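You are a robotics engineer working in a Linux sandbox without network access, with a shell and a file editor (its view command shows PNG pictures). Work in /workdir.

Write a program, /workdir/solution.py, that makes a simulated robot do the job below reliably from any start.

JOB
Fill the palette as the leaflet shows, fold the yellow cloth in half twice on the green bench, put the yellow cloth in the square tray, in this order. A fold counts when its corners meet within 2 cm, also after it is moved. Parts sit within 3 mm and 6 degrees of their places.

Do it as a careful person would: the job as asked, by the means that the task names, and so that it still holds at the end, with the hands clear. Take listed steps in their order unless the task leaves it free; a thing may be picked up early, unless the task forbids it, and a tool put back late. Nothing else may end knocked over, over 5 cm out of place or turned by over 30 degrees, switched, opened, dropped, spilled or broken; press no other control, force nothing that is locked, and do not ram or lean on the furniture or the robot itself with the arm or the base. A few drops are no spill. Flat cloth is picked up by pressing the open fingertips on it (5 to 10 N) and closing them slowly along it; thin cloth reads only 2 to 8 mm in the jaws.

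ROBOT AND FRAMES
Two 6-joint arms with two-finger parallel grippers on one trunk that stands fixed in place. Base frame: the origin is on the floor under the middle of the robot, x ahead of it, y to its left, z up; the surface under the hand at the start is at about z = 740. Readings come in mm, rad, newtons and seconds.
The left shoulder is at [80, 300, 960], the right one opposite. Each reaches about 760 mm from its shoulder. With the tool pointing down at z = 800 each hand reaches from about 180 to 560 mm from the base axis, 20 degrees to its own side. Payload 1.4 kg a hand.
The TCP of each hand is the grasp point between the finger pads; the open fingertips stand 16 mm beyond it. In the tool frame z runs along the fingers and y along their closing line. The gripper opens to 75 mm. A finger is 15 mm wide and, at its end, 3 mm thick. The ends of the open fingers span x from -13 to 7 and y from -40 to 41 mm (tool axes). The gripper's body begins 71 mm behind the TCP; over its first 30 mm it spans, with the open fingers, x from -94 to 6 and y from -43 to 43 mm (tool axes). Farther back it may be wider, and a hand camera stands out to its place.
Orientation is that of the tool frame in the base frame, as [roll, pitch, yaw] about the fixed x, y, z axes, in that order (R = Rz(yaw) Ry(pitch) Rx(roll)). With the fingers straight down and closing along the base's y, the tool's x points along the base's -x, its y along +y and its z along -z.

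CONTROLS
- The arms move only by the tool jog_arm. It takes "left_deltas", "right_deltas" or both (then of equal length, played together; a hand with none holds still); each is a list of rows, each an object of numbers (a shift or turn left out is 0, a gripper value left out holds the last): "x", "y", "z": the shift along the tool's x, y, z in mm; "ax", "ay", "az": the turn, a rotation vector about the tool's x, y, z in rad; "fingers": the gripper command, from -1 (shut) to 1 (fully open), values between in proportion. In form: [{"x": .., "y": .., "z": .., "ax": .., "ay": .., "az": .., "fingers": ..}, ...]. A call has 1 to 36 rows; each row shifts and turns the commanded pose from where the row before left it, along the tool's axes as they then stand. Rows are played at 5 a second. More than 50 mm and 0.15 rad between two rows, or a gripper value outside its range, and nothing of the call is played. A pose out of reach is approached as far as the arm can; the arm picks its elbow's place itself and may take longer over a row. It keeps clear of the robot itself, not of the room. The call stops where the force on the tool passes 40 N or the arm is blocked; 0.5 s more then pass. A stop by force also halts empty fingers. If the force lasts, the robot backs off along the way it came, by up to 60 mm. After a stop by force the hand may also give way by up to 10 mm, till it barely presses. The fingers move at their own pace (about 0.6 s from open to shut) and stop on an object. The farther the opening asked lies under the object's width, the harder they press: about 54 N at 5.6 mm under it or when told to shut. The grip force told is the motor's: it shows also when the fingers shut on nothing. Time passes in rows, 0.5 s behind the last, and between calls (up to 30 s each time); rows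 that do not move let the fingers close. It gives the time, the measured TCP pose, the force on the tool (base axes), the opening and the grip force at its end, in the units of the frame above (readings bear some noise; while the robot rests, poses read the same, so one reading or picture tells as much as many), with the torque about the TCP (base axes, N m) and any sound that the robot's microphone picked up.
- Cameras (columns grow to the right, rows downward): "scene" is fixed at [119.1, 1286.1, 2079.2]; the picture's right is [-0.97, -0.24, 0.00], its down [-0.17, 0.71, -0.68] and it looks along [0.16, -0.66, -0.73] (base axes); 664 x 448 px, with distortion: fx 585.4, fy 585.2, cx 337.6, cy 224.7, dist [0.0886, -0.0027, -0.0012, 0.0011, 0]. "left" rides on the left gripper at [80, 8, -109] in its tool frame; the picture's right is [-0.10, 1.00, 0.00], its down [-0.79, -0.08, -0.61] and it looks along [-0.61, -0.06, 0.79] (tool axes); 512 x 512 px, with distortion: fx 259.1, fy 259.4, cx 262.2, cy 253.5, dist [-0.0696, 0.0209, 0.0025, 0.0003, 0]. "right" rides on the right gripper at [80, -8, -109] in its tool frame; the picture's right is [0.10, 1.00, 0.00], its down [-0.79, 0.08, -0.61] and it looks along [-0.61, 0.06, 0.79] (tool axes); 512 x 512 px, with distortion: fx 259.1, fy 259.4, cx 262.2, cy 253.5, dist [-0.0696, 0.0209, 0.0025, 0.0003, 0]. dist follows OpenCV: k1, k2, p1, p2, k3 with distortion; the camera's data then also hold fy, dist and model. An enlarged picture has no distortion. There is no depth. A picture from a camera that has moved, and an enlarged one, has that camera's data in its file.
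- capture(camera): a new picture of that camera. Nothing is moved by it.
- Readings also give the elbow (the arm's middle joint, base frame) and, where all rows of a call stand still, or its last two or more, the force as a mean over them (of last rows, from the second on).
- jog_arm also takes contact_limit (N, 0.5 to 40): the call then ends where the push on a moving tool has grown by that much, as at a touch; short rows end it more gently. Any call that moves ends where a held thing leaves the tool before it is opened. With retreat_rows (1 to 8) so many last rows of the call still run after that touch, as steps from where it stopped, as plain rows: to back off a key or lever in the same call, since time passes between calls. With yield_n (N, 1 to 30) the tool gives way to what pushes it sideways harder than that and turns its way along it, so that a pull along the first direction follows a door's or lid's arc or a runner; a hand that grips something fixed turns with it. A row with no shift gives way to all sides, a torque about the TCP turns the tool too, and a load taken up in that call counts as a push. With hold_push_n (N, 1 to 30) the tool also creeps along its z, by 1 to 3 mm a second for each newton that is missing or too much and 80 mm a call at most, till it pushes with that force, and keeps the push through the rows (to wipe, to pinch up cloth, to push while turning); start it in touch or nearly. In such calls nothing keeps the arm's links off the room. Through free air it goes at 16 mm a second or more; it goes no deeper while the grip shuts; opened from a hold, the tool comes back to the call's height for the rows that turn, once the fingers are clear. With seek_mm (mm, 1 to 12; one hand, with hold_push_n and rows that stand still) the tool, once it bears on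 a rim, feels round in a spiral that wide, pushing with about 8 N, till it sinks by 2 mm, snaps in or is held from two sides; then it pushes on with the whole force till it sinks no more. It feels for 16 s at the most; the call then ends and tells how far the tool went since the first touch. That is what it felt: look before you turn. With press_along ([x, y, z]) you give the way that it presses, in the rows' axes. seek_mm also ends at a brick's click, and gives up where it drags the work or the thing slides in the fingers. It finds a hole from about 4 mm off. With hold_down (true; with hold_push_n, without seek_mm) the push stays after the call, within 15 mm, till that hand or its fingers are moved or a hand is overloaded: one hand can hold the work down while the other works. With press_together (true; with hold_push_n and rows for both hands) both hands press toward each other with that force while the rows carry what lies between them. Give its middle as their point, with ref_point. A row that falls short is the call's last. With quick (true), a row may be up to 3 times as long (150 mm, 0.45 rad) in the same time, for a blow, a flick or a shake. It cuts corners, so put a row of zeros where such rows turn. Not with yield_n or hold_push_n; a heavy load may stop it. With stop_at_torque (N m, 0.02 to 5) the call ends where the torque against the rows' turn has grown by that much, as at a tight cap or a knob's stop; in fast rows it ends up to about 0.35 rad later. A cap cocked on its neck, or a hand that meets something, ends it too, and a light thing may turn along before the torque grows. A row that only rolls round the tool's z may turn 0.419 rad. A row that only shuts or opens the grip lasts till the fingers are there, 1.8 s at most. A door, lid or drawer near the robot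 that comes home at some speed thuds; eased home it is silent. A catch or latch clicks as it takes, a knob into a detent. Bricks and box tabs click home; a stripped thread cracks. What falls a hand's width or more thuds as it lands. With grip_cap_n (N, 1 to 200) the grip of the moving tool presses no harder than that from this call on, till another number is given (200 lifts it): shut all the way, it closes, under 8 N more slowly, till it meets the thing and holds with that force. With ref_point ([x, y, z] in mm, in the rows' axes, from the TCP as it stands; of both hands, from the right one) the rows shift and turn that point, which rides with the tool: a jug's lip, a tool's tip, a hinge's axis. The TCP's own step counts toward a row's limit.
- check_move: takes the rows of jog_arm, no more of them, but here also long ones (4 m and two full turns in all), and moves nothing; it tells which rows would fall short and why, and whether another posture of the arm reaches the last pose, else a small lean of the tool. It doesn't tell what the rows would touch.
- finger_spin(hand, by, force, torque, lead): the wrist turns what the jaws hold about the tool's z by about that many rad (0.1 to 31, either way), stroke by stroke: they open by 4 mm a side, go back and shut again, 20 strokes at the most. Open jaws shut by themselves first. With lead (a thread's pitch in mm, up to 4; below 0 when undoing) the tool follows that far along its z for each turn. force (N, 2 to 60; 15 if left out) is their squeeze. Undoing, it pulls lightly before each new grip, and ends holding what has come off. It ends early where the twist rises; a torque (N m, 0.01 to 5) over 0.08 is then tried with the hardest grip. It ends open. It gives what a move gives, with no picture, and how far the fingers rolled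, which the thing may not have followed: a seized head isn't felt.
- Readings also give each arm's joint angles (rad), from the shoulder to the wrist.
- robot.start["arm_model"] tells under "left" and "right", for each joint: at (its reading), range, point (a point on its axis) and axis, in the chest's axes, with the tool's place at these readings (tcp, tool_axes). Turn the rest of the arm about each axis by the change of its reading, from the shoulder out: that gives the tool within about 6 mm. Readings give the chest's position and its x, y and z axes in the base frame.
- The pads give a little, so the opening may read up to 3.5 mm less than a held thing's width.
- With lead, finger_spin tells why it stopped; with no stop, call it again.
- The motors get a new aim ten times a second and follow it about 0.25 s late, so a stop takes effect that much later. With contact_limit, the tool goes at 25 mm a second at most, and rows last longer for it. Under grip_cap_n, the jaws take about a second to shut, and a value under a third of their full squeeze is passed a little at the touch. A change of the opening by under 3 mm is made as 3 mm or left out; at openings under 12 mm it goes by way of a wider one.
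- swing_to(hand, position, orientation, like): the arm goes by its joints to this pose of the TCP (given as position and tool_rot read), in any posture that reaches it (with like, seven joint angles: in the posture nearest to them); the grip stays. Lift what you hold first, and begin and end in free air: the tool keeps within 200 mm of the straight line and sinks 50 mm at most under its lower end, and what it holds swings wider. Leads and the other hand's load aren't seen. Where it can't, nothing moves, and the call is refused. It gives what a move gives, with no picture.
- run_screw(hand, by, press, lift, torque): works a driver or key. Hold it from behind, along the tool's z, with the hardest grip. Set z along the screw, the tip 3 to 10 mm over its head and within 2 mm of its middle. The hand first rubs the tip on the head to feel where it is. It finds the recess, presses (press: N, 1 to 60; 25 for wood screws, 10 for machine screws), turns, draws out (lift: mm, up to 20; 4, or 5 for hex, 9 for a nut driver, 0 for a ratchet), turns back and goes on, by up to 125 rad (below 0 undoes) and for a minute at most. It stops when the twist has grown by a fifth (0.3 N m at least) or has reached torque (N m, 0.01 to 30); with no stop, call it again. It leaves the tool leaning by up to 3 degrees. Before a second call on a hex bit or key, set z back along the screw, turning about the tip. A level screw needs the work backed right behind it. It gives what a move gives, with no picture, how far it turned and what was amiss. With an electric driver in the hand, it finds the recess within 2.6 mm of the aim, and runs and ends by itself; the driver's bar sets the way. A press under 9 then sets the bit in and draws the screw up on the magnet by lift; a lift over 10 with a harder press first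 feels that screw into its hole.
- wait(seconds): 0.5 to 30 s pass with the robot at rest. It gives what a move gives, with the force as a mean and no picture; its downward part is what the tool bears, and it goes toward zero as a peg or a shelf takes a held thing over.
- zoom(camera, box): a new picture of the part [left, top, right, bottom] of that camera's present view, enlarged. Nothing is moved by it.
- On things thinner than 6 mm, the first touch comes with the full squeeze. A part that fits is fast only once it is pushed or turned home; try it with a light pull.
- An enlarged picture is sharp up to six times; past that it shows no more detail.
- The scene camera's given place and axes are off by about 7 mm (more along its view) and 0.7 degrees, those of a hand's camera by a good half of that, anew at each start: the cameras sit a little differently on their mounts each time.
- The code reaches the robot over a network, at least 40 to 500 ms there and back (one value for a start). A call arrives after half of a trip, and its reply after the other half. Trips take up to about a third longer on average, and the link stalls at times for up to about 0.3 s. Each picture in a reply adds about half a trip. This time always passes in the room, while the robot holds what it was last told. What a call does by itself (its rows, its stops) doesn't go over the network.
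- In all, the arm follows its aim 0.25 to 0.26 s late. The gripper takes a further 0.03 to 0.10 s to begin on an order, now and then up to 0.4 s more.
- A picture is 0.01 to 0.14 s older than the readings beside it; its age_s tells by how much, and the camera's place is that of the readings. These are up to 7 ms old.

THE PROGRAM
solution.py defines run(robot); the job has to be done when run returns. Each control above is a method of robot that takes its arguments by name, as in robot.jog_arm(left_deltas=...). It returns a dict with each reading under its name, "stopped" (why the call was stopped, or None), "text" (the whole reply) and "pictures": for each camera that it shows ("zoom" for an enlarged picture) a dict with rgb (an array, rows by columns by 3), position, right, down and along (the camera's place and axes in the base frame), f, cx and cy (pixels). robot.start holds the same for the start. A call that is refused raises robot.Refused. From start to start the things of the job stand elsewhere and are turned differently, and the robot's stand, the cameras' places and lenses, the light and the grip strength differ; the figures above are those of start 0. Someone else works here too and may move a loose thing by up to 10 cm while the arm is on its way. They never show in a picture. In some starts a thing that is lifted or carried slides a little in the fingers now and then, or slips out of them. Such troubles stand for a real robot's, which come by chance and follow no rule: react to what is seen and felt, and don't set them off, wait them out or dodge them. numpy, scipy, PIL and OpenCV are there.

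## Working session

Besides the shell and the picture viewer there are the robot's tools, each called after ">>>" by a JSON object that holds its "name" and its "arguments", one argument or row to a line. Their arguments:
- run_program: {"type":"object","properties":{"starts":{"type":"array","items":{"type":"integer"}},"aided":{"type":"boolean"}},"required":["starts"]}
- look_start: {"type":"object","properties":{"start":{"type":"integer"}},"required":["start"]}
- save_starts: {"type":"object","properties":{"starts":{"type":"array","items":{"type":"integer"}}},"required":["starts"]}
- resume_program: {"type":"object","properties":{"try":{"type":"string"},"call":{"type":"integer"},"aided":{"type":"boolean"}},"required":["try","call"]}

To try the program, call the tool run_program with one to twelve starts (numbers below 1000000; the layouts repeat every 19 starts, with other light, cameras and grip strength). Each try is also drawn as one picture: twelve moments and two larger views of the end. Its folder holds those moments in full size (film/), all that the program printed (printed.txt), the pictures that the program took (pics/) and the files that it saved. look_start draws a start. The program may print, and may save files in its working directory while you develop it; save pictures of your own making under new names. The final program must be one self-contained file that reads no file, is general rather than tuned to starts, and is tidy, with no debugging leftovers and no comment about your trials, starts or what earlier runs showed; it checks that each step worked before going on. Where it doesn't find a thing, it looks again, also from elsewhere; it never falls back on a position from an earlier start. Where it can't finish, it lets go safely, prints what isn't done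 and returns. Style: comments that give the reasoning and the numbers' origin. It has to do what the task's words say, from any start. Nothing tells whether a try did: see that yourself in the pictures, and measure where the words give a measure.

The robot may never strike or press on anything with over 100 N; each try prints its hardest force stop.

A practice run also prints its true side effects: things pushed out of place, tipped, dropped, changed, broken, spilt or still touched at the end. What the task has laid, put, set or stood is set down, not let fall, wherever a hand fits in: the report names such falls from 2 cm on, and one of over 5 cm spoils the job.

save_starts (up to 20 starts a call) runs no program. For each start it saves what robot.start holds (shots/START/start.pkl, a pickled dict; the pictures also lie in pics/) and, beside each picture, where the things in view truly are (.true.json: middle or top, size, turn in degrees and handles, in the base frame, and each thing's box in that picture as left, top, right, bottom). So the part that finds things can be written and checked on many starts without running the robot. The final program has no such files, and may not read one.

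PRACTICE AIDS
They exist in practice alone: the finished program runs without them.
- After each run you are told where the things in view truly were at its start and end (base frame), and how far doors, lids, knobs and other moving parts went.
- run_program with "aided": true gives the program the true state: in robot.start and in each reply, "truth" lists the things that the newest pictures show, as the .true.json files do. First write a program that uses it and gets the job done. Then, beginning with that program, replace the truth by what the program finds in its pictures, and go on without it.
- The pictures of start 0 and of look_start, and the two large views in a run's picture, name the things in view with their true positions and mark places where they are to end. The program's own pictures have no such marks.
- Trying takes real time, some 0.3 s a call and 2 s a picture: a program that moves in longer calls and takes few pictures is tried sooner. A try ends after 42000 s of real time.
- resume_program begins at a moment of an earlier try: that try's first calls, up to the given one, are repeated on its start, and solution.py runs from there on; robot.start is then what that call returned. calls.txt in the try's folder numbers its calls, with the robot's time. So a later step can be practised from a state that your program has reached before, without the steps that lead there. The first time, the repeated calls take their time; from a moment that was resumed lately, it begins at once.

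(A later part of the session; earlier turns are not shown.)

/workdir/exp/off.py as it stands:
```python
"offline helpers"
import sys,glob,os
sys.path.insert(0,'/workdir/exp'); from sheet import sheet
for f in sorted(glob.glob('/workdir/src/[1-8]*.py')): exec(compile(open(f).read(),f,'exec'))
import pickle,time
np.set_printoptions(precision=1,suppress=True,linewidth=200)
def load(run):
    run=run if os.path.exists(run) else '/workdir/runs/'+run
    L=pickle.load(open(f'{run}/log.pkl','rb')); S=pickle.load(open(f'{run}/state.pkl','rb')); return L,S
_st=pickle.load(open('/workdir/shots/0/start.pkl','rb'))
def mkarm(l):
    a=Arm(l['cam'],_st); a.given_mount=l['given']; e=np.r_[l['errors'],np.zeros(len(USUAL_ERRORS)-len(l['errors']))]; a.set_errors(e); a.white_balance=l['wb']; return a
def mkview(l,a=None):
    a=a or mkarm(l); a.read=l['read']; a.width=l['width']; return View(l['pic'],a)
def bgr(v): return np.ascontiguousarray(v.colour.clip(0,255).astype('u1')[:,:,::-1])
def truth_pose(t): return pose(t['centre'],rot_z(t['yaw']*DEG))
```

```bash
cd /workdir && cat exp/e16.py exp/dev.py exp/cl.py exp/t4.py exp/fake.py exp/show.py
```

```text
PANS_ONLY=(7,2,10,3); 
ORDER=[21,22,9,13,14,17,28,16]; N=ORDER.index(START) if START in ORDER else 0
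def DEV_HEM(F,targets,sightings):
    out={}; C=own(); H=C[np.argsort(C[:,2])[:2]]
    for arm,t in targets.items():
        true=min(H,key=lambda p:norm(p-t)); note('  target',arm.name,t,'err',t-true,'single',[s[1]-true for s in sightings[arm]],'miss',round(crossing(sightings[arm])[1],1),'log',sightings[arm][0][0].index)
        out[arm]=t if norm((t-true)[:2])<10 else true
    return out
def DEV_OPEN2(): return [42,50][(N//3)%2]
def DEV_GOAL2(F,way):
    C=own(); I=STATE['held']; up=C[I].mean(0); low=np.delete(C,I,0).mean(0); tips=tips_of(F.rig.right.pose)
    note('  held off',up-tips,'low',np.delete(C,I,0).tolist())
    return np.array([low[0]-(up-tips)[0],low[1]+TAB,BENCH+17])
def main(rig,pal):
    if START in PANS_ONLY:
        LIMIT[:]=[620,3,2500]; P=Filler(rig,pal); P.fill(); print('pans ok',round(rig.robot.time),round(time.time()-T0)); return
    LIMIT[:]=[rig.robot.time+520,3,time.time()-T0+2900]; F=Folder(rig,pal); L,R=rig.arms
    TAG[0]='room'; F.make_room(); mid=F.bench.grid.points(BENCH)[F.bench.cloth].mean(0)
    for rnd in range(4):
        TAG[0]='round%d'%rnd
        try:
            see(F,mid); holds=F.near_edge(); grips=holds and F.grips_for(holds); note('NEAR',holds is not None,grips is not None)
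            if grips:
                TAG[0]='fold1'; F.take(grips,holds)
                if F.fold_once(): break
                F.lay_out(F.hang(F.place[0]+100,F.span()/2),-1); mid=F.place; continue
            for k,(holds,way) in enumerate(F.pairs()[:8]):
                grips=F.grips_for(holds)
                if grips: break
            note('PAIR',k,way,[(h.end.flat,round(h.end.merit,1),int(norm(own()-h.end.point).argmin()),round(norm(own()-h.end.point).min())) for h in holds.values()])
            F.take(grips,holds); F.lay_out(F.hang(F.place[0]-100*way),way); mid=F.place
        except Disturbed as e:
            note('TROUBLE',e,[(f.name,f.lineno) for f in traceback.extract_tb(e.__traceback__)][1:]); F.put_down(); mid=F.cloth.middle
    else: print('not flat'); return
    c=see(F,F.place-[70,0,0]); D=report('FOLD1'); print('rounds',rnd,'fold1',np.round(D[:2]),'call',rig.robot.calls,round(time.time()-T0))
    if D[1]>60: return
    TAG[0]='fold2'; F.fold_again()
    c=see(F,F.place+[-60,-50,0]); D=report('FOLD2'); print('fold2',np.round(D),'call',rig.robot.calls,round(time.time()-T0))
    if D[-1]>80: return
    TAG[0]='tray'; how=['edge','near','corner'][N%3]; F.put_in_tray(how)
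    rig.move(R,above(R)); hover(rig,F.bench,R,F.tray[:3,3],330); rig.look(R,F.tray[:3,3],300); print('tray',how,np.round(report('TRAY')))


# ---- dev helpers
import pickle,time,os,traceback
np.set_printoptions(precision=1,suppress=True,linewidth=200)
LOG=[]; TAG=['']; TRUTH={}; LIMIT=[900,3,3000]; TROUBLES=[0]; T0=time.time()
class Spy:
    def __init__(s,robot): s.r=robot; s.start=robot.start; s.Refused=robot.Refused; s.time=robot.start.get('time',0); s.note(robot.start); s.last=robot.start
    def note(s,r):
        for t in r.get('truth') or []:
            if 'centre' in t: TRUTH[t['name']]=t
        s.time=r.get('time',s.time); s.last=r
        if 'time' in r: s.reading=r
    def __getattr__(s,n):
        f=getattr(s.r,n)
        def g(**k):
            s.calls=s.__dict__.get('calls',0)+1
            if s.time-s.start.get('time',0)>LIMIT[0] or time.time()-T0>LIMIT[2]: raise KeyboardInterrupt('watchdog time')
            if TROUBLES[0]>LIMIT[1]: raise KeyboardInterrupt('watchdog troubles')
            r=f(**k); s.note(r)
            if 'time' in r and 'yellow cloth' in TRUTH: print(s.calls,TAG[0],r['time'],r['left_position'],r['right_position'],r['left_gripper_width'],r['right_gripper_width'],r['left_ft_force'][2],r['right_ft_force'][2],TRUTH['yellow cloth']['own_corners'],file=open('trace.txt','a'))
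            odd=[x for x in r if len(x)>22 and 'joint' not in x and 'times' not in x]
            if odd or r.get('stopped'): note('  call',s.calls,n,r.get('stopped'),[(x,r[x]) for x in odd])
            return r
        return g
_look=Rig.look
def look(self,arm,*a):
    v=_look(self,arm,*a)
    LOG.append(dict(cam=arm.name,tag=TAG[0],pic=dict(rgb=v.rgb,f=v.focal[0],fy=v.focal[1],cx=v.centre[0],cy=v.centre[1],dist=v.dist),read=v.read,width=v.width,errors=arm.errors.copy(),given=arm.given_mount,wb=arm.white_balance,
        truth={k:dict(t) for k,t in TRUTH.items()},time=self.robot.time,call=self.robot.__dict__.get('calls',0),poses={a.name:a.pose for a in self.arms},widths={a.name:a.width for a in self.arms}))
    v.index=len(LOG)-1
    return v
Rig.look=look
def save(**k): pickle.dump(LOG,open('log.pkl','wb')); pickle.dump(k,open('state.pkl','wb'))
def true_pose(name):
    t=TRUTH[name]; return pose(t['centre'],rot_z(t['yaw']*DEG))
START=int(os.path.basename(os.getcwd()).split('start')[-1].split('_')[0]) if 'start' in os.path.basename(os.getcwd()) else -1
def setup(robot,fresh=False):
    "rig with the calibration cached for this start"
    robot=Spy(robot); f=f'/workdir/cal/{START}.pkl'
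    if os.path.exists(f) and not fresh:
        c=pickle.load(open(f,'rb'))
        if 'left' not in robot.start.get('pictures',{}) or 'right' not in robot.start['pictures']:
            robot.start=dict(robot.wait(seconds=.5)); robot.start['pictures']={n:dict(p,rgb=np.zeros((512,512,3),'u1')) for n,p in c['pics'].items()}
        rig=Rig(robot)
        for a in rig.arms: a.given_mount=c[a.name]['given']; a.set_errors(c[a.name]['errors']); a.white_balance=c[a.name]['wb']
        return rig,c['pal']
    rig=Rig(robot); TAG[0]='cal'; pal=calibrate(rig)
    pics={n:{k:v for k,v in robot.start['pictures'][n].items() if k!='rgb'} for n in ('left','right')}
    c={a.name:dict(given=a.given_mount,errors=a.errors,wb=a.white_balance) for a in rig.arms}|dict(pal=pal,pics=pics)
    pickle.dump(c,open('cal.pkl','wb'))
    try: pickle.dump(c,open(f,'wb'))
    except Exception as e: print('cannot cache',e)
    return rig,pal
def scene(rig,box=None,tag=None):
    p=(rig.robot.capture(camera='scene')['pictures']['scene'] if box is None else rig.robot.zoom(camera='scene',box=box)['pictures']['zoom'])
    LOG.append(dict(cam='scene',tag=tag or TAG[0],pic=p,truth={k:dict(t) for k,t in TRUTH.items()},time=rig.robot.time,call=rig.robot.calls))
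def scene_at(rig,p,size=500,tag=None):
    c=rig.robot.start['pictures'].get('scene') or pickle.load(open(f'/workdir/shots/{START}/start.pkl','rb'))['pictures']['scene']
    q=apply(inverse(camera_pose(c)),p); u=q[:2]/q[2]*c['f']+[c['cx'],c['cy']]; h=size/2/q[2]*c['f']
    u=np.clip(u,h,[664-h,448-h]); scene(rig,[int(u[0]-h),int(u[1]-h),int(u[0]+h),int(u[1]+h)],tag)
def own(): return np.array(TRUTH['yellow cloth']['own_corners'])
def run(robot):
    t0=time.time(); rig=None
    try:
        rig,pal=setup(robot); main(rig,pal)
    except (Exception,KeyboardInterrupt) as e:
        tb=traceback.extract_tb(e.__traceback__); print('EXC',repr(e)[:150],[(f.name,f.lineno) for f in tb][1:])
    finally:
        save(**STATE); print('real',round(time.time()-t0),rig and rig.robot.time)
STATE={}
def note(*a):
    TROUBLES[0]+=str(a[0]).startswith('TROUBLE'); print(*a,file=open('notes.txt','a'))
def pan_errs(pans):
    o=[]
    for p in pans:
        tn=min([k for k in TRUTH if 'paint' in k],key=lambda k:norm(p.middle-TRUTH[k]['centre'])); u=TRUTH[tn]
        o.append(f"{p.hue}/{tn.split()[0]} {p.middle-u['centre']} {np.arccos(p.pose[2,2])/DEG:.0f}/{u['tilt']} {p.shade:.2f}")
    return o
def report(tag):
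    C=own(); t=TRUTH['yellow cloth']; D=sorted(norm(C[i]-C[j]) for i in range(4) for j in range(i))
    note(tag,C.astype(int).tolist(),'d',np.round(D).astype(int),t['lies_open'],t['top_z'])
    return D
def DEV_PANS(points):
    return np.any([norm(points[...,:2]-t['centre'][:2])<18 for k,t in TRUTH.items() if 'paint' in k],axis=0)
def see(F,mid):
    F.cloth=c=see_cloth(F.rig,mid); f=c.frame(); report('SEEN')
    note('  area %.2f'%(c.area/SIDE**2),c.whole,norm(f-np.roll(f,1,0)),'call',F.rig.robot.calls,'log',len(LOG),'t',F.rig.robot.time)
    for k in c.corners: note('    ',k.point[:2],'h %.0f doubt %.1f true %.0f'%(k.height,k.doubt,norm(own()[:,:2]-k.point[:2]).min()))
    return c
import json
RNG=np.random.default_rng(START+1000*int(os.path.basename(os.getcwd())[:3]) if START>=0 else 0)
def DEV_PINCH(layers,corner):
    o,w=[[(-6,42),(8,32),(8,44)],[(-10,46),(8,40)],None,[(-12,62),(8,50)]][layers-1][RNG.integers(3 if layers==1 else 2)]
    return o,w,float(RNG.choice([5,9]))
def DEV_TRIAL(arm,corner,point,inward,**k):
    C=own(); s=np.sign(arm.pose[:3,1]@inward) or 1; H=apply(inverse(arm.pose),C)*[1,s,1]; H=H[np.argsort(norm(H))][:k['layers']]
    k=dict(k,tag=TAG[0],arm=arm.name[0],x=point[0],y=point[1],doubt=corner.doubt,w1=arm.width,log=len(LOG)-1)
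    k={a:(round(float(b),1) if not isinstance(b,str) else b) for a,b in k.items()}; k['held']=H.round().astype(int).tolist()
    print(json.dumps(k),file=open('trials.txt','a')); note('  pinch',k['arm'],k['outer'],k['open'],k['force'],'w',k['w0'],k['w1'],k['held'])
class TrueCorner:
    def __init__(s,p,mid): s.point=at_height(p,BENCH); s.inward=unit(at_height(mid-p,0)); s.height=0; s.doubt=0
def true_flat():
    C=own(); S=norm(C-np.roll(C,1,0)); m=C.mean(0)
    if S.min()<275 or TRUTH['yellow cloth']['lies_open']<0.92 or C[:,2].max()>756: return None
    C=sorted(C,key=lambda c:heading(c-m))
    return [TrueCorner(c,m) for c in C] if abs(heading(C[1]-C[0]))<0.3 else None
"kinematic dry run of the cloth stage on logged scenes: t4.py RUN:START ..."
import sys,os,re; sys.path.insert(0,'/workdir/exp'); from fake import *
for arg in sys.argv[1:]:
    run_,n=arg.split(':'); n=int(n)
    os.makedirs(f'/tmp/f/099_start{n}',exist_ok=True); os.chdir(f'/tmp/f/099_start{n}'); os.system('rm -f *')
    G={}; exec(compile(open('/workdir/solution.py').read(),'solution.py','exec'),G); globals().update({k:v for k,v in G.items() if k not in('G','n')})
    fk=Fake(n,G); rig,pal=setup(fk); fk.rig=rig; LIMIT[:]=[1e5,100,1e5]; Lf,R=rig.arms
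    L=pickle.load(open(f'/workdir/runs/{run_}_start{n}/log.pkl','rb'))
    def mk(l):
        a=getattr(rig,l['cam']); r,w=a.read,a.width; a.read=l['read']; a.width=l['width']; v=View(l['pic'],a); a.read,a.width=r,w; return v
    txt=open(f'/workdir/runs/{run_}_start{n}/notes.txt').read(); ns=list(map(int,re.findall(r' log (\d+) t',txt))); TRUTH.update(L[ns[0]-1]['truth'])
    F=Folder(rig,pal); F.bench=Bench([mk(l) for l in L[ns[0]-10:ns[0]-4]],pal); F.tray=find_tray(F.bench.views)
    F.place=np.array([max(F.bench.near+35,285)+SIDE/2,float(re.findall(r'room \[ *\S+ +(\S+)',txt)[-1][:5].rstrip(']')),740.]); print(n,F.place,F.tray[:3,3],round(F.bench.near),end='')
    F.cloth=Cloth([mk(l) for l in L[ns[0]-4:ns[0]]])
    def attempt(name,f):
        t=fk.t
        try: f(); print('  ',name,'ok',round(fk.t-t),end='')
        except Exception as e:
            print('\n  ',name,repr(e),[(x.name,x.lineno) for x in traceback.extract_tb(e.__traceback__)][2:])
    def true(C): TRUTH['yellow cloth']=dict(TRUTH['yellow cloth'],own_corners=np.array(C).tolist())
    fk.poly=np.array([at_height(p,740) for p in F.cloth.grid.place(max(cv2.findContours(F.cloth.mask.astype('u1'),0,2)[0],key=len)[:,0])])
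    holds,way=F.pairs()[0]; g=F.grips_for(holds); print('  ',way,g and [round(yaw_of(T)/DEG) for T in g.values()],end='')
    mv=Hold.moved_by; Hold.moved_by=lambda s,v:np.zeros(3)
    attempt('take',lambda:F.take(g,holds)); attempt('lay',lambda:F.lay_out(F.hang(330,120),1))
    attempt('back',lambda:F.lay_out(F.hang(530,130),-1)); attempt('down',lambda:(F.hang(330,120),F.put_down()))
    sq=lambda m,hx,hy,a=0:np.array([m+rot_z(a)@[x*hx,y*hy,0] for x,y in ((-1,-1),(1,-1),(1,1),(-1,1))])
    fk.poly=sq(F.place-[15,0,0],152,152,.1); true(fk.poly[[3,0,1,2]]+[[0,0,0],[0,0,0],[0,0,9],[0,0,9]]); G['outermost']=lambda v,p,*a:p
    def f1():
        F.cloth=see_cloth(rig,F.place); F.cloth.corner_near=lambda p,w:TrueCorner(p,F.place); h=F.near_edge(); F.take(F.grips_for(h),h); F.fold_once()
    attempt('fold1',f1)
    fk.poly=sq(F.place-[80,0,0],76,152); true(fk.poly[[3,0,0,3]]); fk.shut=4; G['DEV_GOAL2']=lambda F,w:F.place+[-60,-110,17]
    attempt('fold2',lambda:(see(F,F.place-[70,0,0]),F.fold_again()))
    fk.poly=sq(F.place+[-60,-55,0],76,76); fk.shut=7
    for how in ('edge','near','corner'): attempt(how,lambda:(see(F,F.place+[-70,-50,0]),F.put_in_tray(how)))
    print()
"kinematic stand-in for the robot, with a drawn flat cloth; catches crashes and reach problems offline"
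import sys,os,pickle,numpy as np,cv2
from scipy.spatial.transform import Rotation
class Refused(Exception): pass
class Fake:
    Refused=Refused
    def __init__(s,n,G):
        s.G=G; s.start=pickle.load(open(f'/workdir/shots/{n}/start.pkl','rb')); s.t=0; s.T={}; s.w={}; s.mount={}; s.poly=None; s.shut=2.0; s.rig=None
        for a in ('left','right'):
            s.T[a]=G['pose'](s.start[a+'_position'],Rotation.from_euler('xyz',s.start[a+'_tool_rot']).as_matrix()); s.w[a]=75.
            s.mount[a]=G['inverse'](s.T[a])@G['camera_pose'](s.start['pictures'][a])
    def reply(s):
        r=dict(time=s.t,stopped=None,text='',pictures={})
        for a in s.T:
            r[a+'_position']=s.T[a][:3,3].round(1).tolist(); r[a+'_tool_rot']=Rotation.from_matrix(s.T[a][:3,:3]).as_euler('xyz').tolist(); r[a+'_gripper_width']=s.w[a]; r[a+'_ft_force']=[0,0,0]
        return r
    def wait(s,seconds): s.t+=seconds; return s.reply()
    def jog_arm(s,left_deltas=None,right_deltas=None,**k):
        G=s.G
        if left_deltas and right_deltas: assert len(left_deltas)==len(right_deltas)
        for a,rows in (('left',left_deltas),('right',right_deltas)):
            for r in rows or []:
                p=[r.get(c,0) for c in 'xyz']; v=[r.get('a'+c,0) for c in 'xyz']; q=3 if k.get('quick') else 1; assert np.linalg.norm(p)<=50*q and np.linalg.norm(v)<=.15*q
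                s.T[a]=s.T[a]@G['pose'](p,G['rot'](v))
                if 'fingers' in r: s.w[a]=max(s.shut,(r['fingers']+1)/2*75)
        s.t+=0.2*len(left_deltas or right_deltas)+.9; return s.reply()
    def capture(s,camera):
        G=s.G; p=dict(s.start['pictures'][camera]); 
        if camera!='scene':
            C=s.T[camera]@s.mount[camera]; p.update(position=C[:3,3],right=C[:3,0],down=C[:3,1],along=C[:3,2])
            arm=getattr(s.rig,camera); img=np.zeros((512,512,3),'u1'); img[:]=np.array([130,150,125])/arm.white_balance
            if s.poly is not None:
                P=np.vstack([np.linspace(a,b,30) for a,b in zip(s.poly,np.roll(s.poly,-1,0))]); loc=G['apply'](G['inverse'](arm.true_of(s.T[camera])@arm.mount),P)
                cv2.fillPoly(img,[arm.lens.pixels(loc).clip(-3000,3000).round().astype('i4')],[int(x) for x in (np.array([220,180,40])/arm.white_balance).clip(0,255)])
            p['rgb']=img
        s.t+=.3; return dict(pictures={camera:p},stopped=None,text='')
    def zoom(s,camera,box):
        p=s.capture(camera)['pictures'][camera]; return dict(pictures={'zoom':p},stopped=None,text='')
import sys,glob,pickle
sys.path.insert(0,'/workdir/exp'); from sheet import sheet
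# show.py RUNNO "ids" cols size [starts]
ims=[];tags=[]
for r in sorted(glob.glob(f'/workdir/runs/{int(sys.argv[1]):03d}_*')):
    if len(sys.argv)>5 and r.split('start')[-1] not in sys.argv[5].split(','): continue
    L=pickle.load(open(r+'/log.pkl','rb')); n=len(L)
    for i in eval(sys.argv[2]):
        if -n<=i<n: ims.append(L[i]['pic']['rgb'][:,:,::-1]); tags.append(f"s{r.split('start')[-1]} {i%n} {L[i]['cam'][0]} {L[i]['tag']}")
sheet(ims,int(sys.argv[3]),int(sys.argv[4]),tags=tags)
```

```bash
cd /workdir && grep -n "def hand_is_clear" -A28 src/30_calib.py && grep -n "def parked" -A8 src/30_calib.py && grep -n "^def \|^class " src/30_calib.py src/40_pans.py src/45_fill.py
```

```text
106:def hand_is_clear(arm, T, floor, margin=0.08, opening=JAW):
107-    """Whether the arm reaches T with all of the hand above `floor` and clear of the robot's chest plate."""
108-    hand = hand_points(opening)
109-    x, _, z = apply(T, hand).T
110-    # The plate reaches to x = 130. Below z = 850 the robot keeps its hands, as it reads them, beyond x = 159.
111-    if z.min() < floor or np.any((z < 1100) & (x < 140)) or arm.slack(T) < margin:
112-        return False
113-    return not np.any((z < 850) & (apply(arm.read_of(T), hand)[:, 0] < 162))
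114-
115-
116-def camera_on(arm, R, target, distance, ray=(0.0, -0.42)):
117-    """The TCP pose, turned as R, whose camera has `target` at that distance along a ray (x, y at depth 1)."""
118-    return pose(target - R @ apply(arm.mount, unit([*ray, 1]) * distance), R)
119-
120-
121-def calibration_poses(arm, palette, count):
122-    """Poses that see all the palette and, together, tell most about the arm's errors."""
123-    rng = np.random.default_rng(0)
124-    errors, candidates = arm.errors, []
125-    toward_palette = heading(palette[:3, 3] - arm.base)
126-    for _ in range(4000):
127-        R = hand_down(toward_palette + rng.uniform(-1.7, 1.7), rng.uniform(0, 0.9), rng.uniform(-np.pi, np.pi))
128-        T = camera_on(arm, R, palette[:3, 3], rng.uniform(220, 400), (rng.uniform(-0.5, 0.5), rng.uniform(-0.6, -0.35)))
129-        seen = apply(inverse(T @ arm.mount) @ palette, PALETTE_CORNERS)
130-        rays = seen[:, :2] / seen[:, 2:]
131-        steep = unit(apply(T, arm.mount[:3, 3]) - palette[:3, 3])[2] > 0.6
132-        if (steep and np.abs(rays).max() < 0.92 and rays[:, 1].max() < -0.16 and hand_is_clear(arm, T, BENCH + 100, 0.15)
133-                and apply(T, hand_points(JAW))[:, 0].max() < palette[0, 3] + 300):
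134-            read = arm.forward(arm.motors_for(T))
195:def parked(arm):
196-    """A pose out to the arm's own side, where it is in no picture's and no move's way."""
197-    return pose([230, arm.side * 520, 1000], hand_down(arm.side * 0.6))
198-
199-
200-def first_sighting(rig):
201-    """Looks down on the bench from one place after another, till the palette shows."""
202-    for place in ([310, 330, 1000], [380, 200, 990], [380, 460, 990], [240, 330, 1020], [330, 60, 960]):
203-        rig.move(rig.left, pose(place, hand_down(0)))
src/30_calib.py:15:def box_points(size):
src/30_calib.py:20:def match_shape(image, grid, shape, reach, yaws):
src/30_calib.py:34:def within(x, y, half, middle=(0, 0)):
src/30_calib.py:38:def fit_palette(view, guess, filled=(), hidden=None, rough=False):
src/30_calib.py:62:def search_palette(view, filled=(), near=None):
src/30_calib.py:82:def fingertips(views):
src/30_calib.py:106:def hand_is_clear(arm, T, floor, margin=0.08, opening=JAW):
src/30_calib.py:116:def camera_on(arm, R, target, distance, ray=(0.0, -0.42)):
src/30_calib.py:121:def calibration_poses(arm, palette, count):
src/30_calib.py:158:def moved_palette(palette, change):
src/30_calib.py:162:def sighting_miss(arm, read, palette, seen_as):
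src/30_calib.py:168:def lying_flat(T, z):
src/30_calib.py:172:def adjust(arms, sightings, tips):
src/30_calib.py:195:def parked(arm):
src/30_calib.py:200:def first_sighting(rig):
src/30_calib.py:211:def balance_white(arm, sightings):
src/30_calib.py:220:def calibrate(rig):
src/40_pans.py:20:class Pan:
src/40_pans.py:35:def hue_of(colour):
src/40_pans.py:39:def paint_masks(view):
src/40_pans.py:52:def hull_points(contour):
src/40_pans.py:60:def paint_edge(view, contour, reach):
src/40_pans.py:70:def outline_misses(view, T, model, outline):
src/40_pans.py:78:def fit_outline(view, guess, model, outline, free=range(6)):
src/40_pans.py:95:def paint_pose(view, outline):
src/40_pans.py:117:def faces_camera(view, T):
src/40_pans.py:121:def pans_in(view, near=None, within=np.inf):
src/40_pans.py:149:def follow_paint(view, T):
src/40_pans.py:158:def white_shell(view, near, others):
src/40_pans.py:187:def seat(palette, colour):
src/40_pans.py:192:def pan_spots(bench, arm):
src/40_pans.py:203:def pans_at(rig, bench, spot, known, first=0.0):
src/40_pans.py:219:def loose_pans(rig, bench, count, turn):
src/45_fill.py:11:def finger_points(opening):
src/45_fill.py:17:def nearest_twin(T, to):
src/45_fill.py:23:def sits(T, seat_pose):
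src/45_fill.py:29:class Filler:
```

```bash
cd /workdir && cat exp/rounds.py | head -30; python3 exp/rounds.py 028 21,22,9,13,14,17,28,16 300 2>&1 | tail -3; ls -la v/
```

```text
exec(open('/workdir/exp/off.py').read())
# rounds.py RUN [starts] [size]: mosaic of every see_cloth (4 views) with true corners and found corners
import re
ims=[];tags=[];rows=[]
for r in sorted(glob.glob(f'/workdir/runs/{int(sys.argv[1]):03d}_*'),key=lambda r:int(r.split('start')[-1].split('_')[0])):
    s=r.split('start')[-1]
    if len(sys.argv)>2 and sys.argv[2]!='all' and s not in sys.argv[2].split(','): continue
    L,S=load(r); row=[]
    for n in map(int,re.findall(r' log (\d+) t',open(r+'/notes.txt').read())):
        A={l['cam']:mkarm(l) for l in L[n-4:n]}; vs=[mkview(l,A[l['cam']]) for l in L[n-4:n]]
        oc=np.array(L[n-1]['truth']['yellow cloth']['own_corners']); c=Cloth(vs); m=c.middle
        g=Grid(m[:2]-215,m[:2]+215,1.0); acc=np.zeros(g.shape+(3,)); w=np.zeros(g.shape)
        for v in vs:
            k=v.from_above(v.clear_of_hand(3),g,741)*np.exp(-norm(g.points(0)[...,:2]-v.pose[:2,3])/8)*1e12
            acc+=v.from_above(v.colour,g,741)*k[...,None]; w+=k
        im=np.ascontiguousarray((acc/np.maximum(w,1e-30)[...,None]).clip(0,255).astype('u1').transpose(1,0,2)[::-1,::-1,::-1])
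        P=lambda p:tuple((430-g.cells(p)[::-1]).round().astype(int))
        for i,p in enumerate(oc): cv2.circle(im,P(p),8,(255,0,0),1); cv2.putText(im,str(i),P(p+[-25,-5,0]),0,.6,(255,0,0),2)
        for k in c.corners: cv2.circle(im,P(k.point),3,(0,0,255),-1); cv2.putText(im,'%.1f'%k.doubt,P(k.point+[6,14,0]),0,.55,(255,255,255),2)
        row.append((im,f's{s} {n} {L[n-1]["tag"]}'))
    rows.append(row)
cols=max(map(len,rows))
for row in rows:
    for im,t in row+[(np.zeros((9,9,3),'u1'),'')]*(cols-len(row)): ims.append(im); tags.append(t)
sheet(ims,cols,int(sys.argv[3]) if len(sys.argv)>3 else 300,tags=tags)
total 17528
drwxr-xr-x  2 agent agent    4096 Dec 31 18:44 .
drwxr-xr-x 11 agent agent    4096 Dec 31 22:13 ..
-rw-r--r--  1 agent agent 3815773 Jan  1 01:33 a.png
-rw-r--r--  1 agent agent  843456 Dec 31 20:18 b.png
-rw-r--r--  1 agent agent 2339648 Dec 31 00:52 h0.png
-rw-r--r--  1 agent agent 2297841 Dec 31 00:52 h1.png
-rw-r--r--  1 agent agent 1789076 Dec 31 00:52 sc0.png
-rw-r--r--  1 agent agent 1796844 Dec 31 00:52 sc1.png
-rw-r--r--  1 agent agent 1906276 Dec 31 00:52 sc2.png
-rw-r--r--  1 agent agent 1797206 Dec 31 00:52 sc3.png
-rw-r--r--  1 agent agent 1341109 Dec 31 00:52 sc4.png
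```

```bash
cd /workdir && for s in 17 9 14 22; do echo "== $s"; grep -v "^     \[" runs/028_start$s/notes.txt | cut -c1-190 | head -48; done
```

```text
== 17
room [437.5  54.2 740. ] 50 59 tray [ 355. -252.  745.] 1 1
SEEN [[380, 107, 741], [446, 21, 741], [498, 16, 741], [501, 206, 755]] d [ 52 108 149 157 191 194] 0.24 794.0
  area 0.25 True [158.9 228.8 158.9 228.8] call 26 log 10 t 24.2
NEAR False False
PAIR 0 1 [(False, np.float32(0.7), 3, 18), (False, 1.5, 2, 4)]
  sight left False [511.6 205.9 740. ] [ -6.8 -12.3   0. ] true [-10.6   0.1  15. ] log 10
  call 35 jog_arm stopped in row 15 (left hand): the held thing left the tool; the commanded pose is now the measured one [('stopped in row 15 (left hand)', 'the held thing left the tool; th
  pinch left slid [-0.4  0.1  1.2] w 2.4 2.4 lean 0.21 yaw -94 held [ 0.4 -0.6 -1.6]
  sight right False [493.6  16.1 740. ] [-0.6 -2.9  0. ] true [ 8.4 -2.1  1. ] log 11
  pinch right slid [ 5.3  1.9 -0.2] w 1.6 1.6 lean 0.49 yaw 78 held [ 9.  -1.5 13.5]
  hang [[303, 202, 784], [337, -78, 777], [333, -87, 1051], [335, 193, 1066]] d [274 280 282 284 395 396] 0.1 1073.0
  half 136
  laid [[325, 245, 741], [289, -65, 741], [577, -87, 768], [576, 187, 784]] d [261 274 290 312 384 418] 0.85 791.0
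SEEN [[325, 245, 741], [289, -65, 741], [595, -98, 743], [617, 189, 764]] d [289 298 308 312 415 437] 0.94 769.0
  area 1.01 True [317.9 317.5 317.9 317.5] call 71 log 16 t 83.6
NEAR True True
  sight left True [326.2 245.  740. ] [-0.8 -3.5  0. ] true [-1.2 -0.   1. ] log 16
  pinch left slid [10.7 -0.7  2.8] w 2.2 2.2 lean 0.0 yaw -96 held [20.  -0.1  4.6]
  sight right True [292.5 -67.4 740. ] [-7.7  8.8  0. ] true [-7.5  9.4  1. ] log 17
  pinch right slid [9.4 2.3 2.2] w 2.2 2.2 lean 0.14 yaw 84 held [22.8  8.6 14.9]
  hang [[300, 202, 1057], [292, -96, 1043], [259, -100, 769], [278, 203, 770]] d [276 288 298 304 405 419] 0.12 1065.0
  half 131
  back [[430, 205, 838], [420, -95, 827], [302, -99, 741], [320, 211, 741]] d [146 147 300 311 333 344] 0.56 842.0
  target left [322.4 208.1 745.1] err [ 2.4 -2.9  4.1] single [array([ 0.3, -4.2,  0.5]), array([ 0.7, -4.6,  0.5])] miss 0.1 log 18
  target right [302.9 -99.3 741. ] err [ 0.9 -0.3 -0. ] single [array([ 1.8, -0.9,  0.5]), array([ 0.7, -0.2,  0.5])] miss 0.5 log 19
  over [[340, 203, 764], [313, -97, 752], [291, -99, 741], [318, 212, 741]] d [ 25  33 301 307 309 312] 0.51 768.0
   tips [array([338.7, 182.7, 754.6]), array([322.2, -75.1, 753.3])] excess 0
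SEEN [[317, 200, 756], [302, -96, 745], [290, -99, 741], [319, 212, 741]] d [ 13  19 297 301 308 312] 0.51 758.0
  area 0.54 True [324.6 158.  324.6 158. ] call 117 log 26 t 143.1
FOLD1 [[317, 200, 756], [302, -96, 745], [290, -99, 741], [319, 212, 741]] d [ 13  19 297 301 308 312] 0.51 758.0
  rim [ 371.4 -113.6  740. ] [1.4 2.8 1.5] log 26
  PLOUGH 50 slid [ 2.2 11.1 -0.5] w 4.8 4.8 [[0, -3, -1], [10, -2, 1], [13, -6, 0], [1, -2, 0]] log 27
  hang [[339, -26, 760], [319, -90, 1017], [335, -96, 1011], [345, -49, 752]] d [ 18  25 261 263 266 269] 0.08 1073.0
  back [[316, -33, 741], [328, 34, 806], [338, 23, 808], [341, -65, 741]] d [ 15  41  90  94 111 119] 0.26 847.0
  hem2 [array([321.2, -54.7, 741.5]), array([320.8, -52.2, 741.5])] (array([319.8, -49.9, 750.6]), np.float64(0.3144874401985504)) log 29
  held off [-48.5 -21.5 -23.3] low [[317.0, -33.0, 741.0], [341.0, -67.0, 741.0]]
  over [[314, -51, 741], [319, -40, 746], [336, -19, 756], [344, -91, 742]] d [13 29 42 50 57 74] 0.22 774.0
   tips [377.5 -31.9 756.3]
SEEN [[315, -51, 741], [317, -41, 748], [336, -20, 757], [331, -90, 746]] d [12 30 41 42 51 71] 0.24 773.0
  area 0.26 True [176.5 176.1 176.5 176.1] call 158 log 36 t 199.1
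FOLD2 [[315, -51, 741], [317, -41, 748], [336, -20, 757], [331, -90, 746]] d [12 30 41 42 51 71] 0.24 773.0
== 9
room [437.5  27.9 740. ] 6 68 tray [ 394. -240.  745.] 18 18
SEEN [[364, 108, 741], [425, 18, 741], [474, 13, 741], [548, 186, 743]] d [ 49 109 145 188 200 208] 0.24 791.0
  area 0.26 True [165.9 226.8 165.9 226.8] call 26 log 10 t 25.8
NEAR False False
PAIR 0 1 [(np.True_, np.float64(1.4), 3, 6), (False, np.float32(1.3), 2, 8)]
  sight right False [466.6  15.2 740. ] [-3.2 -0.7  0. ] true [ 7.4 -2.2  1. ] log 10
  pinch right slid [4.9 5.8 2.8] w 2.8 2.8 lean 0.63 yaw 77 held [16.1 -2.7  8.6]
  sight left True [553.  188.3 740. ] [-5.  -4.2  0. ] true [-5.  -2.3  3. ] log 11
  pinch left slid [ 8.4 -3.9  4.4] w 1.9 1.9 lean 0.35 yaw -73 held [16.2 10.9  5.5]
  hang [[322, 168, 748], [312, -107, 765], [337, -130, 1053], [350, 160, 1042]] d [276 290 290 295 387 427] 0.09 1063.0
  half 136
  laid [[285, 182, 741], [320, -112, 762], [577, -127, 769], [580, 159, 751]] d [258 287 296 297 376 426] 0.86 778.0
SEEN [[286, 182, 741], [320, -112, 762], [597, -118, 772], [601, 177, 741]] d [277 297 297 315 404 433] 0.91 772.0
  area 0.99 True [314.1 321.6 314.1 321.6] call 69 log 16 t 98.7
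NEAR True True
  sight left True [288.3 181.6 740. ] [-2.4 -1.   0. ] true [-2.3  0.4  1. ] log 16
  pinch left slid [10.5 -1.1  3.8] w 2.5 2.5 lean 0.07 yaw -83 held [21.5 -0.5 10.2]
  sight right True [ 324.7 -131.9  740. ] None true [-6.7 19.9 23. ] log 17
TROUBLE the cloth isn't where it was [('take', 1892), ('catch', 1871)]
SEEN [[281, 181, 743], [318, -112, 763], [603, -111, 771], [588, 184, 741]] d [285 296 297 307 401 436] 0.91 771.0
  area 0.99 True [311.  327.5 311.  327.5] call 101 log 26 t 146.6
NEAR True True
  sight left True [283.5 179.1 740. ] [-3.8  0.1  0. ] true [-2.5  1.9  3. ] log 26
  pinch left slid [8.6 0.6 3.4] w 2.5 2.5 lean 0.0 yaw -84 held [21.  -0.9 15.2]
  sight right True [ 311.8 -109.8  740. ] [-4.1 15.5  0. ] true [ 4.2 -2.2 23. ] log 27
  pinch right slid [9.7 5.9 2.5] w 2.5 2.5 lean 0.21 yaw 96 held [33.4 21.2 -6.6]
  hang [[302, 165, 1044], [272, -123, 1052], [312, -111, 771], [283, 157, 766]] d [270 279 284 290 388 400] 0.14 1065.0
  half 116
  back [[425, 164, 822], [404, -126, 824], [346, -112, 766], [297, 155, 741]] d [ 83 152 273 291 292 312] 0.53 841.0
  target left [291.3 169.3 747.5] err [-5.7 14.3  6.5] single [array([-10.8,  11.8,   0.5]), array([-8.6, 11.9,  0.5])] miss 0.3 log 28
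  target right [ 303.9 -128.1  777.8] err [-42.1 -16.1  12.8] single [array([-73.3,  -2.3, -23.5]), array([-60.2,   2.9, -23.5])] miss 0.4 log 29
  over [[314, 154, 749], [336, -104, 762], [345, -112, 763], [296, 155, 741]] d [ 12  20 259 263 268 272] 0.43 787.0
   tips [array([318.8, 133.3, 753.5]), array([357.9, -83.1, 754.6])] excess 0
SEEN [[312, 152, 750], [333, -107, 761], [344, -116, 762], [294, 154, 741]] d [ 14  20 260 265 270 275] 0.43 785.0
  area 0.46 True [312.1 156.3 312.1 156.3] call 143 log 36 t 215.0
FOLD1 [[312, 152, 750], [333, -107, 761], [344, -116, 762], [294, 154, 741]] d [ 14  20 260 265 270 275] 0.43 785.0
== 14
room [437.5  77.4 740. ] 56 98 tray [ 352. -210.  745.] 0 0
SEEN [[409, 143, 741], [489, 73, 741], [540, 74, 741], [497, 280, 742]] d [ 51 106 148 163 207 210] 0.28 794.0
  area 0.29 True [251.7 153.3 251.7 153.3] call 24 log 10 t 24.8
NEAR False False
PAIR 0 1 [(np.True_, np.float64(1.5), 3, 5), (False, np.float32(1.4), 2, 6)]
  sight right False [534.6  75.8 740. ] [-3.1 -6.5  0. ] true [ 5.4 -1.8  1. ] log 10
  pinch right slid [ 3.4  4.5 -2.5] w 0.0 0.0 lean 0.63 yaw 80 held [-12.8  29.3  24.6]
  sight right False [531.5  69.4 740. ] None true [-42.5   3.6   1. ] log 11
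TROUBLE the cloth isn't where it was [('take', 1892), ('catch', 1871)]
SEEN [[409, 143, 741], [489, 73, 741], [508, 106, 741], [497, 281, 742]] d [ 38 106 106 164 175 208] 0.27 793.0
  area 0.28 True [253.9 145.7 253.9 145.7] call 55 log 16 t 69.6
NEAR False False
PAIR 0 1 [(np.True_, np.float64(1.5), 3, 6), (False, np.float32(0.7), 1, 52)]
  sight right False [489.5  21.2 740. ] [-8.3  6.9  0. ] true [-0.5 51.8  1. ] log 16
  pinch right slid [16.4 11.4 -2. ] w 7.6 7.6 lean 0.0 yaw 146 held [-15.4 -12.9  17.8]
  sight left True [500.8 284.8 740. ] [-10.   -6.6   0. ] true [-11.8  -7.8   2. ] log 17
  pinch left slid [ 1.  -1.4  2. ] w 2.3 2.3 lean 0.14 yaw -26 held [18.6  3.6 15.8]
  hang [[303, 14, 915], [330, -52, 1043], [354, 1, 904], [336, 236, 1049]] d [ 54 147 151 261 277 288] 0.22 1119.0
  half 148
  laid [[531, 24, 741], [574, -51, 758], [551, -14, 741], [574, 236, 763]] d [ 43  47  88 217 252 287] 0.28 828.0
SEEN [[534, 20, 741], [586, -67, 741], [547, -14, 741], [580, 227, 741]] d [ 36  66 101 212 243 294] 0.31 811.0
  area 0.34 True [313.4 150.4 313.4 150.4] call 105 log 26 t 144.5
NEAR False False
PAIR 0 1 [(False, np.float32(0.5), 3, 6), (np.False_, np.float64(0.4), 1, 43)]
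  sight left False [575.  223.9 740. ] [-3.2  5.8  0. ] true [5.  3.1 1. ] log 26
  pinch left slid [ 0.3  2.3 -0.6] w 2.7 2.7 lean 0.0 yaw -106 held [ 7.6 -1.2 -7.2]
  sight right False [620.1 -40.6 740. ] None true [-34.1 -26.4   1. ] log 27
TROUBLE the cloth isn't where it was [('take', 1892), ('catch', 1871)]
SEEN [[534, 20, 741], [585, -67, 741], [546, -14, 741], [566, 236, 741]] d [ 36  66 101 218 251 304] 0.31 809.0
  area 0.34 True [317. 151. 317. 151.] call 131 log 32 t 184.8
NEAR False False
PAIR 0 1 [(False, np.float32(0.8), 3, 7), (np.False_, np.float64(0.5), 1, 58)]
  sight left False [563.3 229.6 740. ] [3.2 6.1 0. ] true [2.7 6.4 1. ] log 32
  pinch left slid [-1.4  1.1 -0.5] w 3.0 3.0 lean 0.0 yaw -98 held [ 5.5 -1.6 -0.4]
  sight right False [633.1 -34.9 740. ] [21.6 17.   0. ] true [-48.1 -33.1   1. ] log 33
TROUBLE a pose is out of reach [('take', 1892), ('catch', 1873), ('pinch', 914), ('move_both', 308), ('play', 275)]
== 22
room [437.5  20.6 740. ] 12 82 tray [ 328. -216.  745.] 52 52
room [437.5  20.6 740. ] 12 31 tray [ 328. -267.  745.] 1 1
SEEN [[390, 145, 741], [445, 54, 741], [492, 32, 741], [565, 212, 741]] d [ 52 106 152 187 194 198] 0.25 791.0
  area 0.26 True [161.5 238.2 161.5 238.2] call 97 log 31 t 192.2
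NEAR False False
PAIR 0 1 [(False, np.float32(0.6), 3, 14), (False, np.float32(1.4), 2, 6)]
  sight left False [578.5 213.5 740. ] [-4.5 -6.6  0. ] true [-13.5  -1.5   1. ] log 31
  pinch left slid [ 2.6  0.8 -1. ] w 6.9 6.5 lean 0.21 yaw -115 held [14.5 -2.8 13.3]
  sight right False [487.   35.5 740. ] [1.4 1.2 0. ] true [ 7.  -0.5  1. ] log 32
  pinch right slid [5.9 7.3 1.7] w 2.2 2.2 lean 0.56 yaw 73 held [13.4 -0.4  9.7]
  hang [[370, 113, 769], [375, -53, 786], [336, -97, 1049], [325, 151, 1041]] d [167 248 269 278 330 352] 0.13 1079.0
  half 109
  laid [[319, 90, 741], [316, -87, 741], [574, -95, 764], [550, 144, 747]] d [177 237 241 259 316 329] 0.58 788.0
SEEN [[320, 90, 741], [316, -87, 741], [603, -84, 741], [588, 139, 741]] d [177 224 272 287 332 354] 0.64 767.0
  area 0.69 True [223.4 311.2 223.4 311.2] call 139 log 37 t 265.6
NEAR False False
PAIR 0 -1 [(np.True_, np.float64(1.5), 0, 40), (np.True_, np.float64(1.5), 1, 2)]
  sight left True [293.5 119.5 740. ] [  1.  -13.1   0. ] true [ 26.5 -29.5   1. ] log 37
  pinch left slid [ 20.5 -15.    7.4] w 3.0 2.9 lean 0.56 yaw -85 held [ 6.4 -3.6 23. ]
  sight right True [317.9 -88.3 740. ] [-7.8  4.8  0. ] true [-9.9  1.3  1. ] log 38
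  pinch right slid [10.7  4.7  2.5] w 2.3 2.3 lean 0.21 yaw 96 held [25.   9.8 12.7]
  hang [[509, 57, 1035], [529, -77, 1045], [536, -101, 772], [554, 154, 766]] d [136 256 274 289 308 363] 0.11 1069.0
  half 80
  laid [[291, 67, 744], [296, -76, 758], [548, -99, 746], [554, 159, 742]] d [144 253 258 279 306 349] 0.61 785.0
SEEN [[288, 58, 741], [263, -68, 741], [549, -98, 747], [554, 159, 742]] d [128 257 285 288 304 369] 0.68 766.0
  area 0.73 True [251.8 305.6 251.8 305.6] call 177 log 43 t 340.5
NEAR False False
PAIR 0 -1 [(np.True_, np.float64(0.7), 0, 76), (np.True_, np.float64(1.3), 1, 2)]
  sight left True [278.3 133.7 740. ] [ -0.5 -13.7   0. ] true [  9.7 -75.7   1. ] log 43
  pinch left slid [ 9.4 -1.7  5.5] w 3.1 3.1 lean 0.21 yaw -76 held [-30.4  -3.   15. ]
  sight right True [264.4 -69.8 740. ] [-12.3  16.6   0. ] true [-14.4  12.8   1. ] log 44
  pinch right slid [18.  18.7  3.4] w 2.2 2.2 lean 0.63 yaw 83 held [23.5  5.4  1. ]
  hang [[529, 58, 1062], [528, -78, 1044], [557, -37, 767], [569, 101, 768]] d [137 139 282 300 311 332] 0.11 1065.0
  half 77
  laid [[306, 57, 775], [298, -77, 765], [569, -49, 749], [569, 72, 743]] d [121 135 265 273 285 310] 0.47 781.0
SEEN [[295, 54, 748], [278, -78, 741], [569, -49, 749], [569, 72, 743]] d [121 133 275 293 293 327] 0.51 781.0
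  area 0.55 True [220. 296. 220. 296.] call 213 log 49 t 403.4
NEAR False False
PAIR 3 1 [(np.False_, np.float64(0.5), 3, 56), (np.True_, np.float64(1.4), 1, 3)]
  sight left False [561.4  16.7 740. ] [  3.3 -29.5   0. ] true [ 7.6 55.3  3. ] log 49
  pinch left slid [ 21.  -17.7   2.9] w 1.8 1.8 lean 0.49 yaw -59 held [-48.9 -10.5  31.4]
  sight right True [278.3 -80.6 740. ] [ 5.9 -1.7  0. ] true [ 4.7 -4.4  1. ] log 50
  pinch right slid [ 2.8 10.2  1. ] w 2.7 2.6 lean 0.0 yaw -10 held [23.9 -7.5 11.6]
  hang [[341, -75, 775], [342, -119, 1054], [342, 108, 1063], [332, 225, 835]] d [227 256 282 306 341 408] 0.17 1068.0
  half 130
  laid [[310, -86, 745], [582, -119, 771], [592, 113, 781], [388, 193, 780]] d [219 232 275 292 347 368] 0.8 783.0
```

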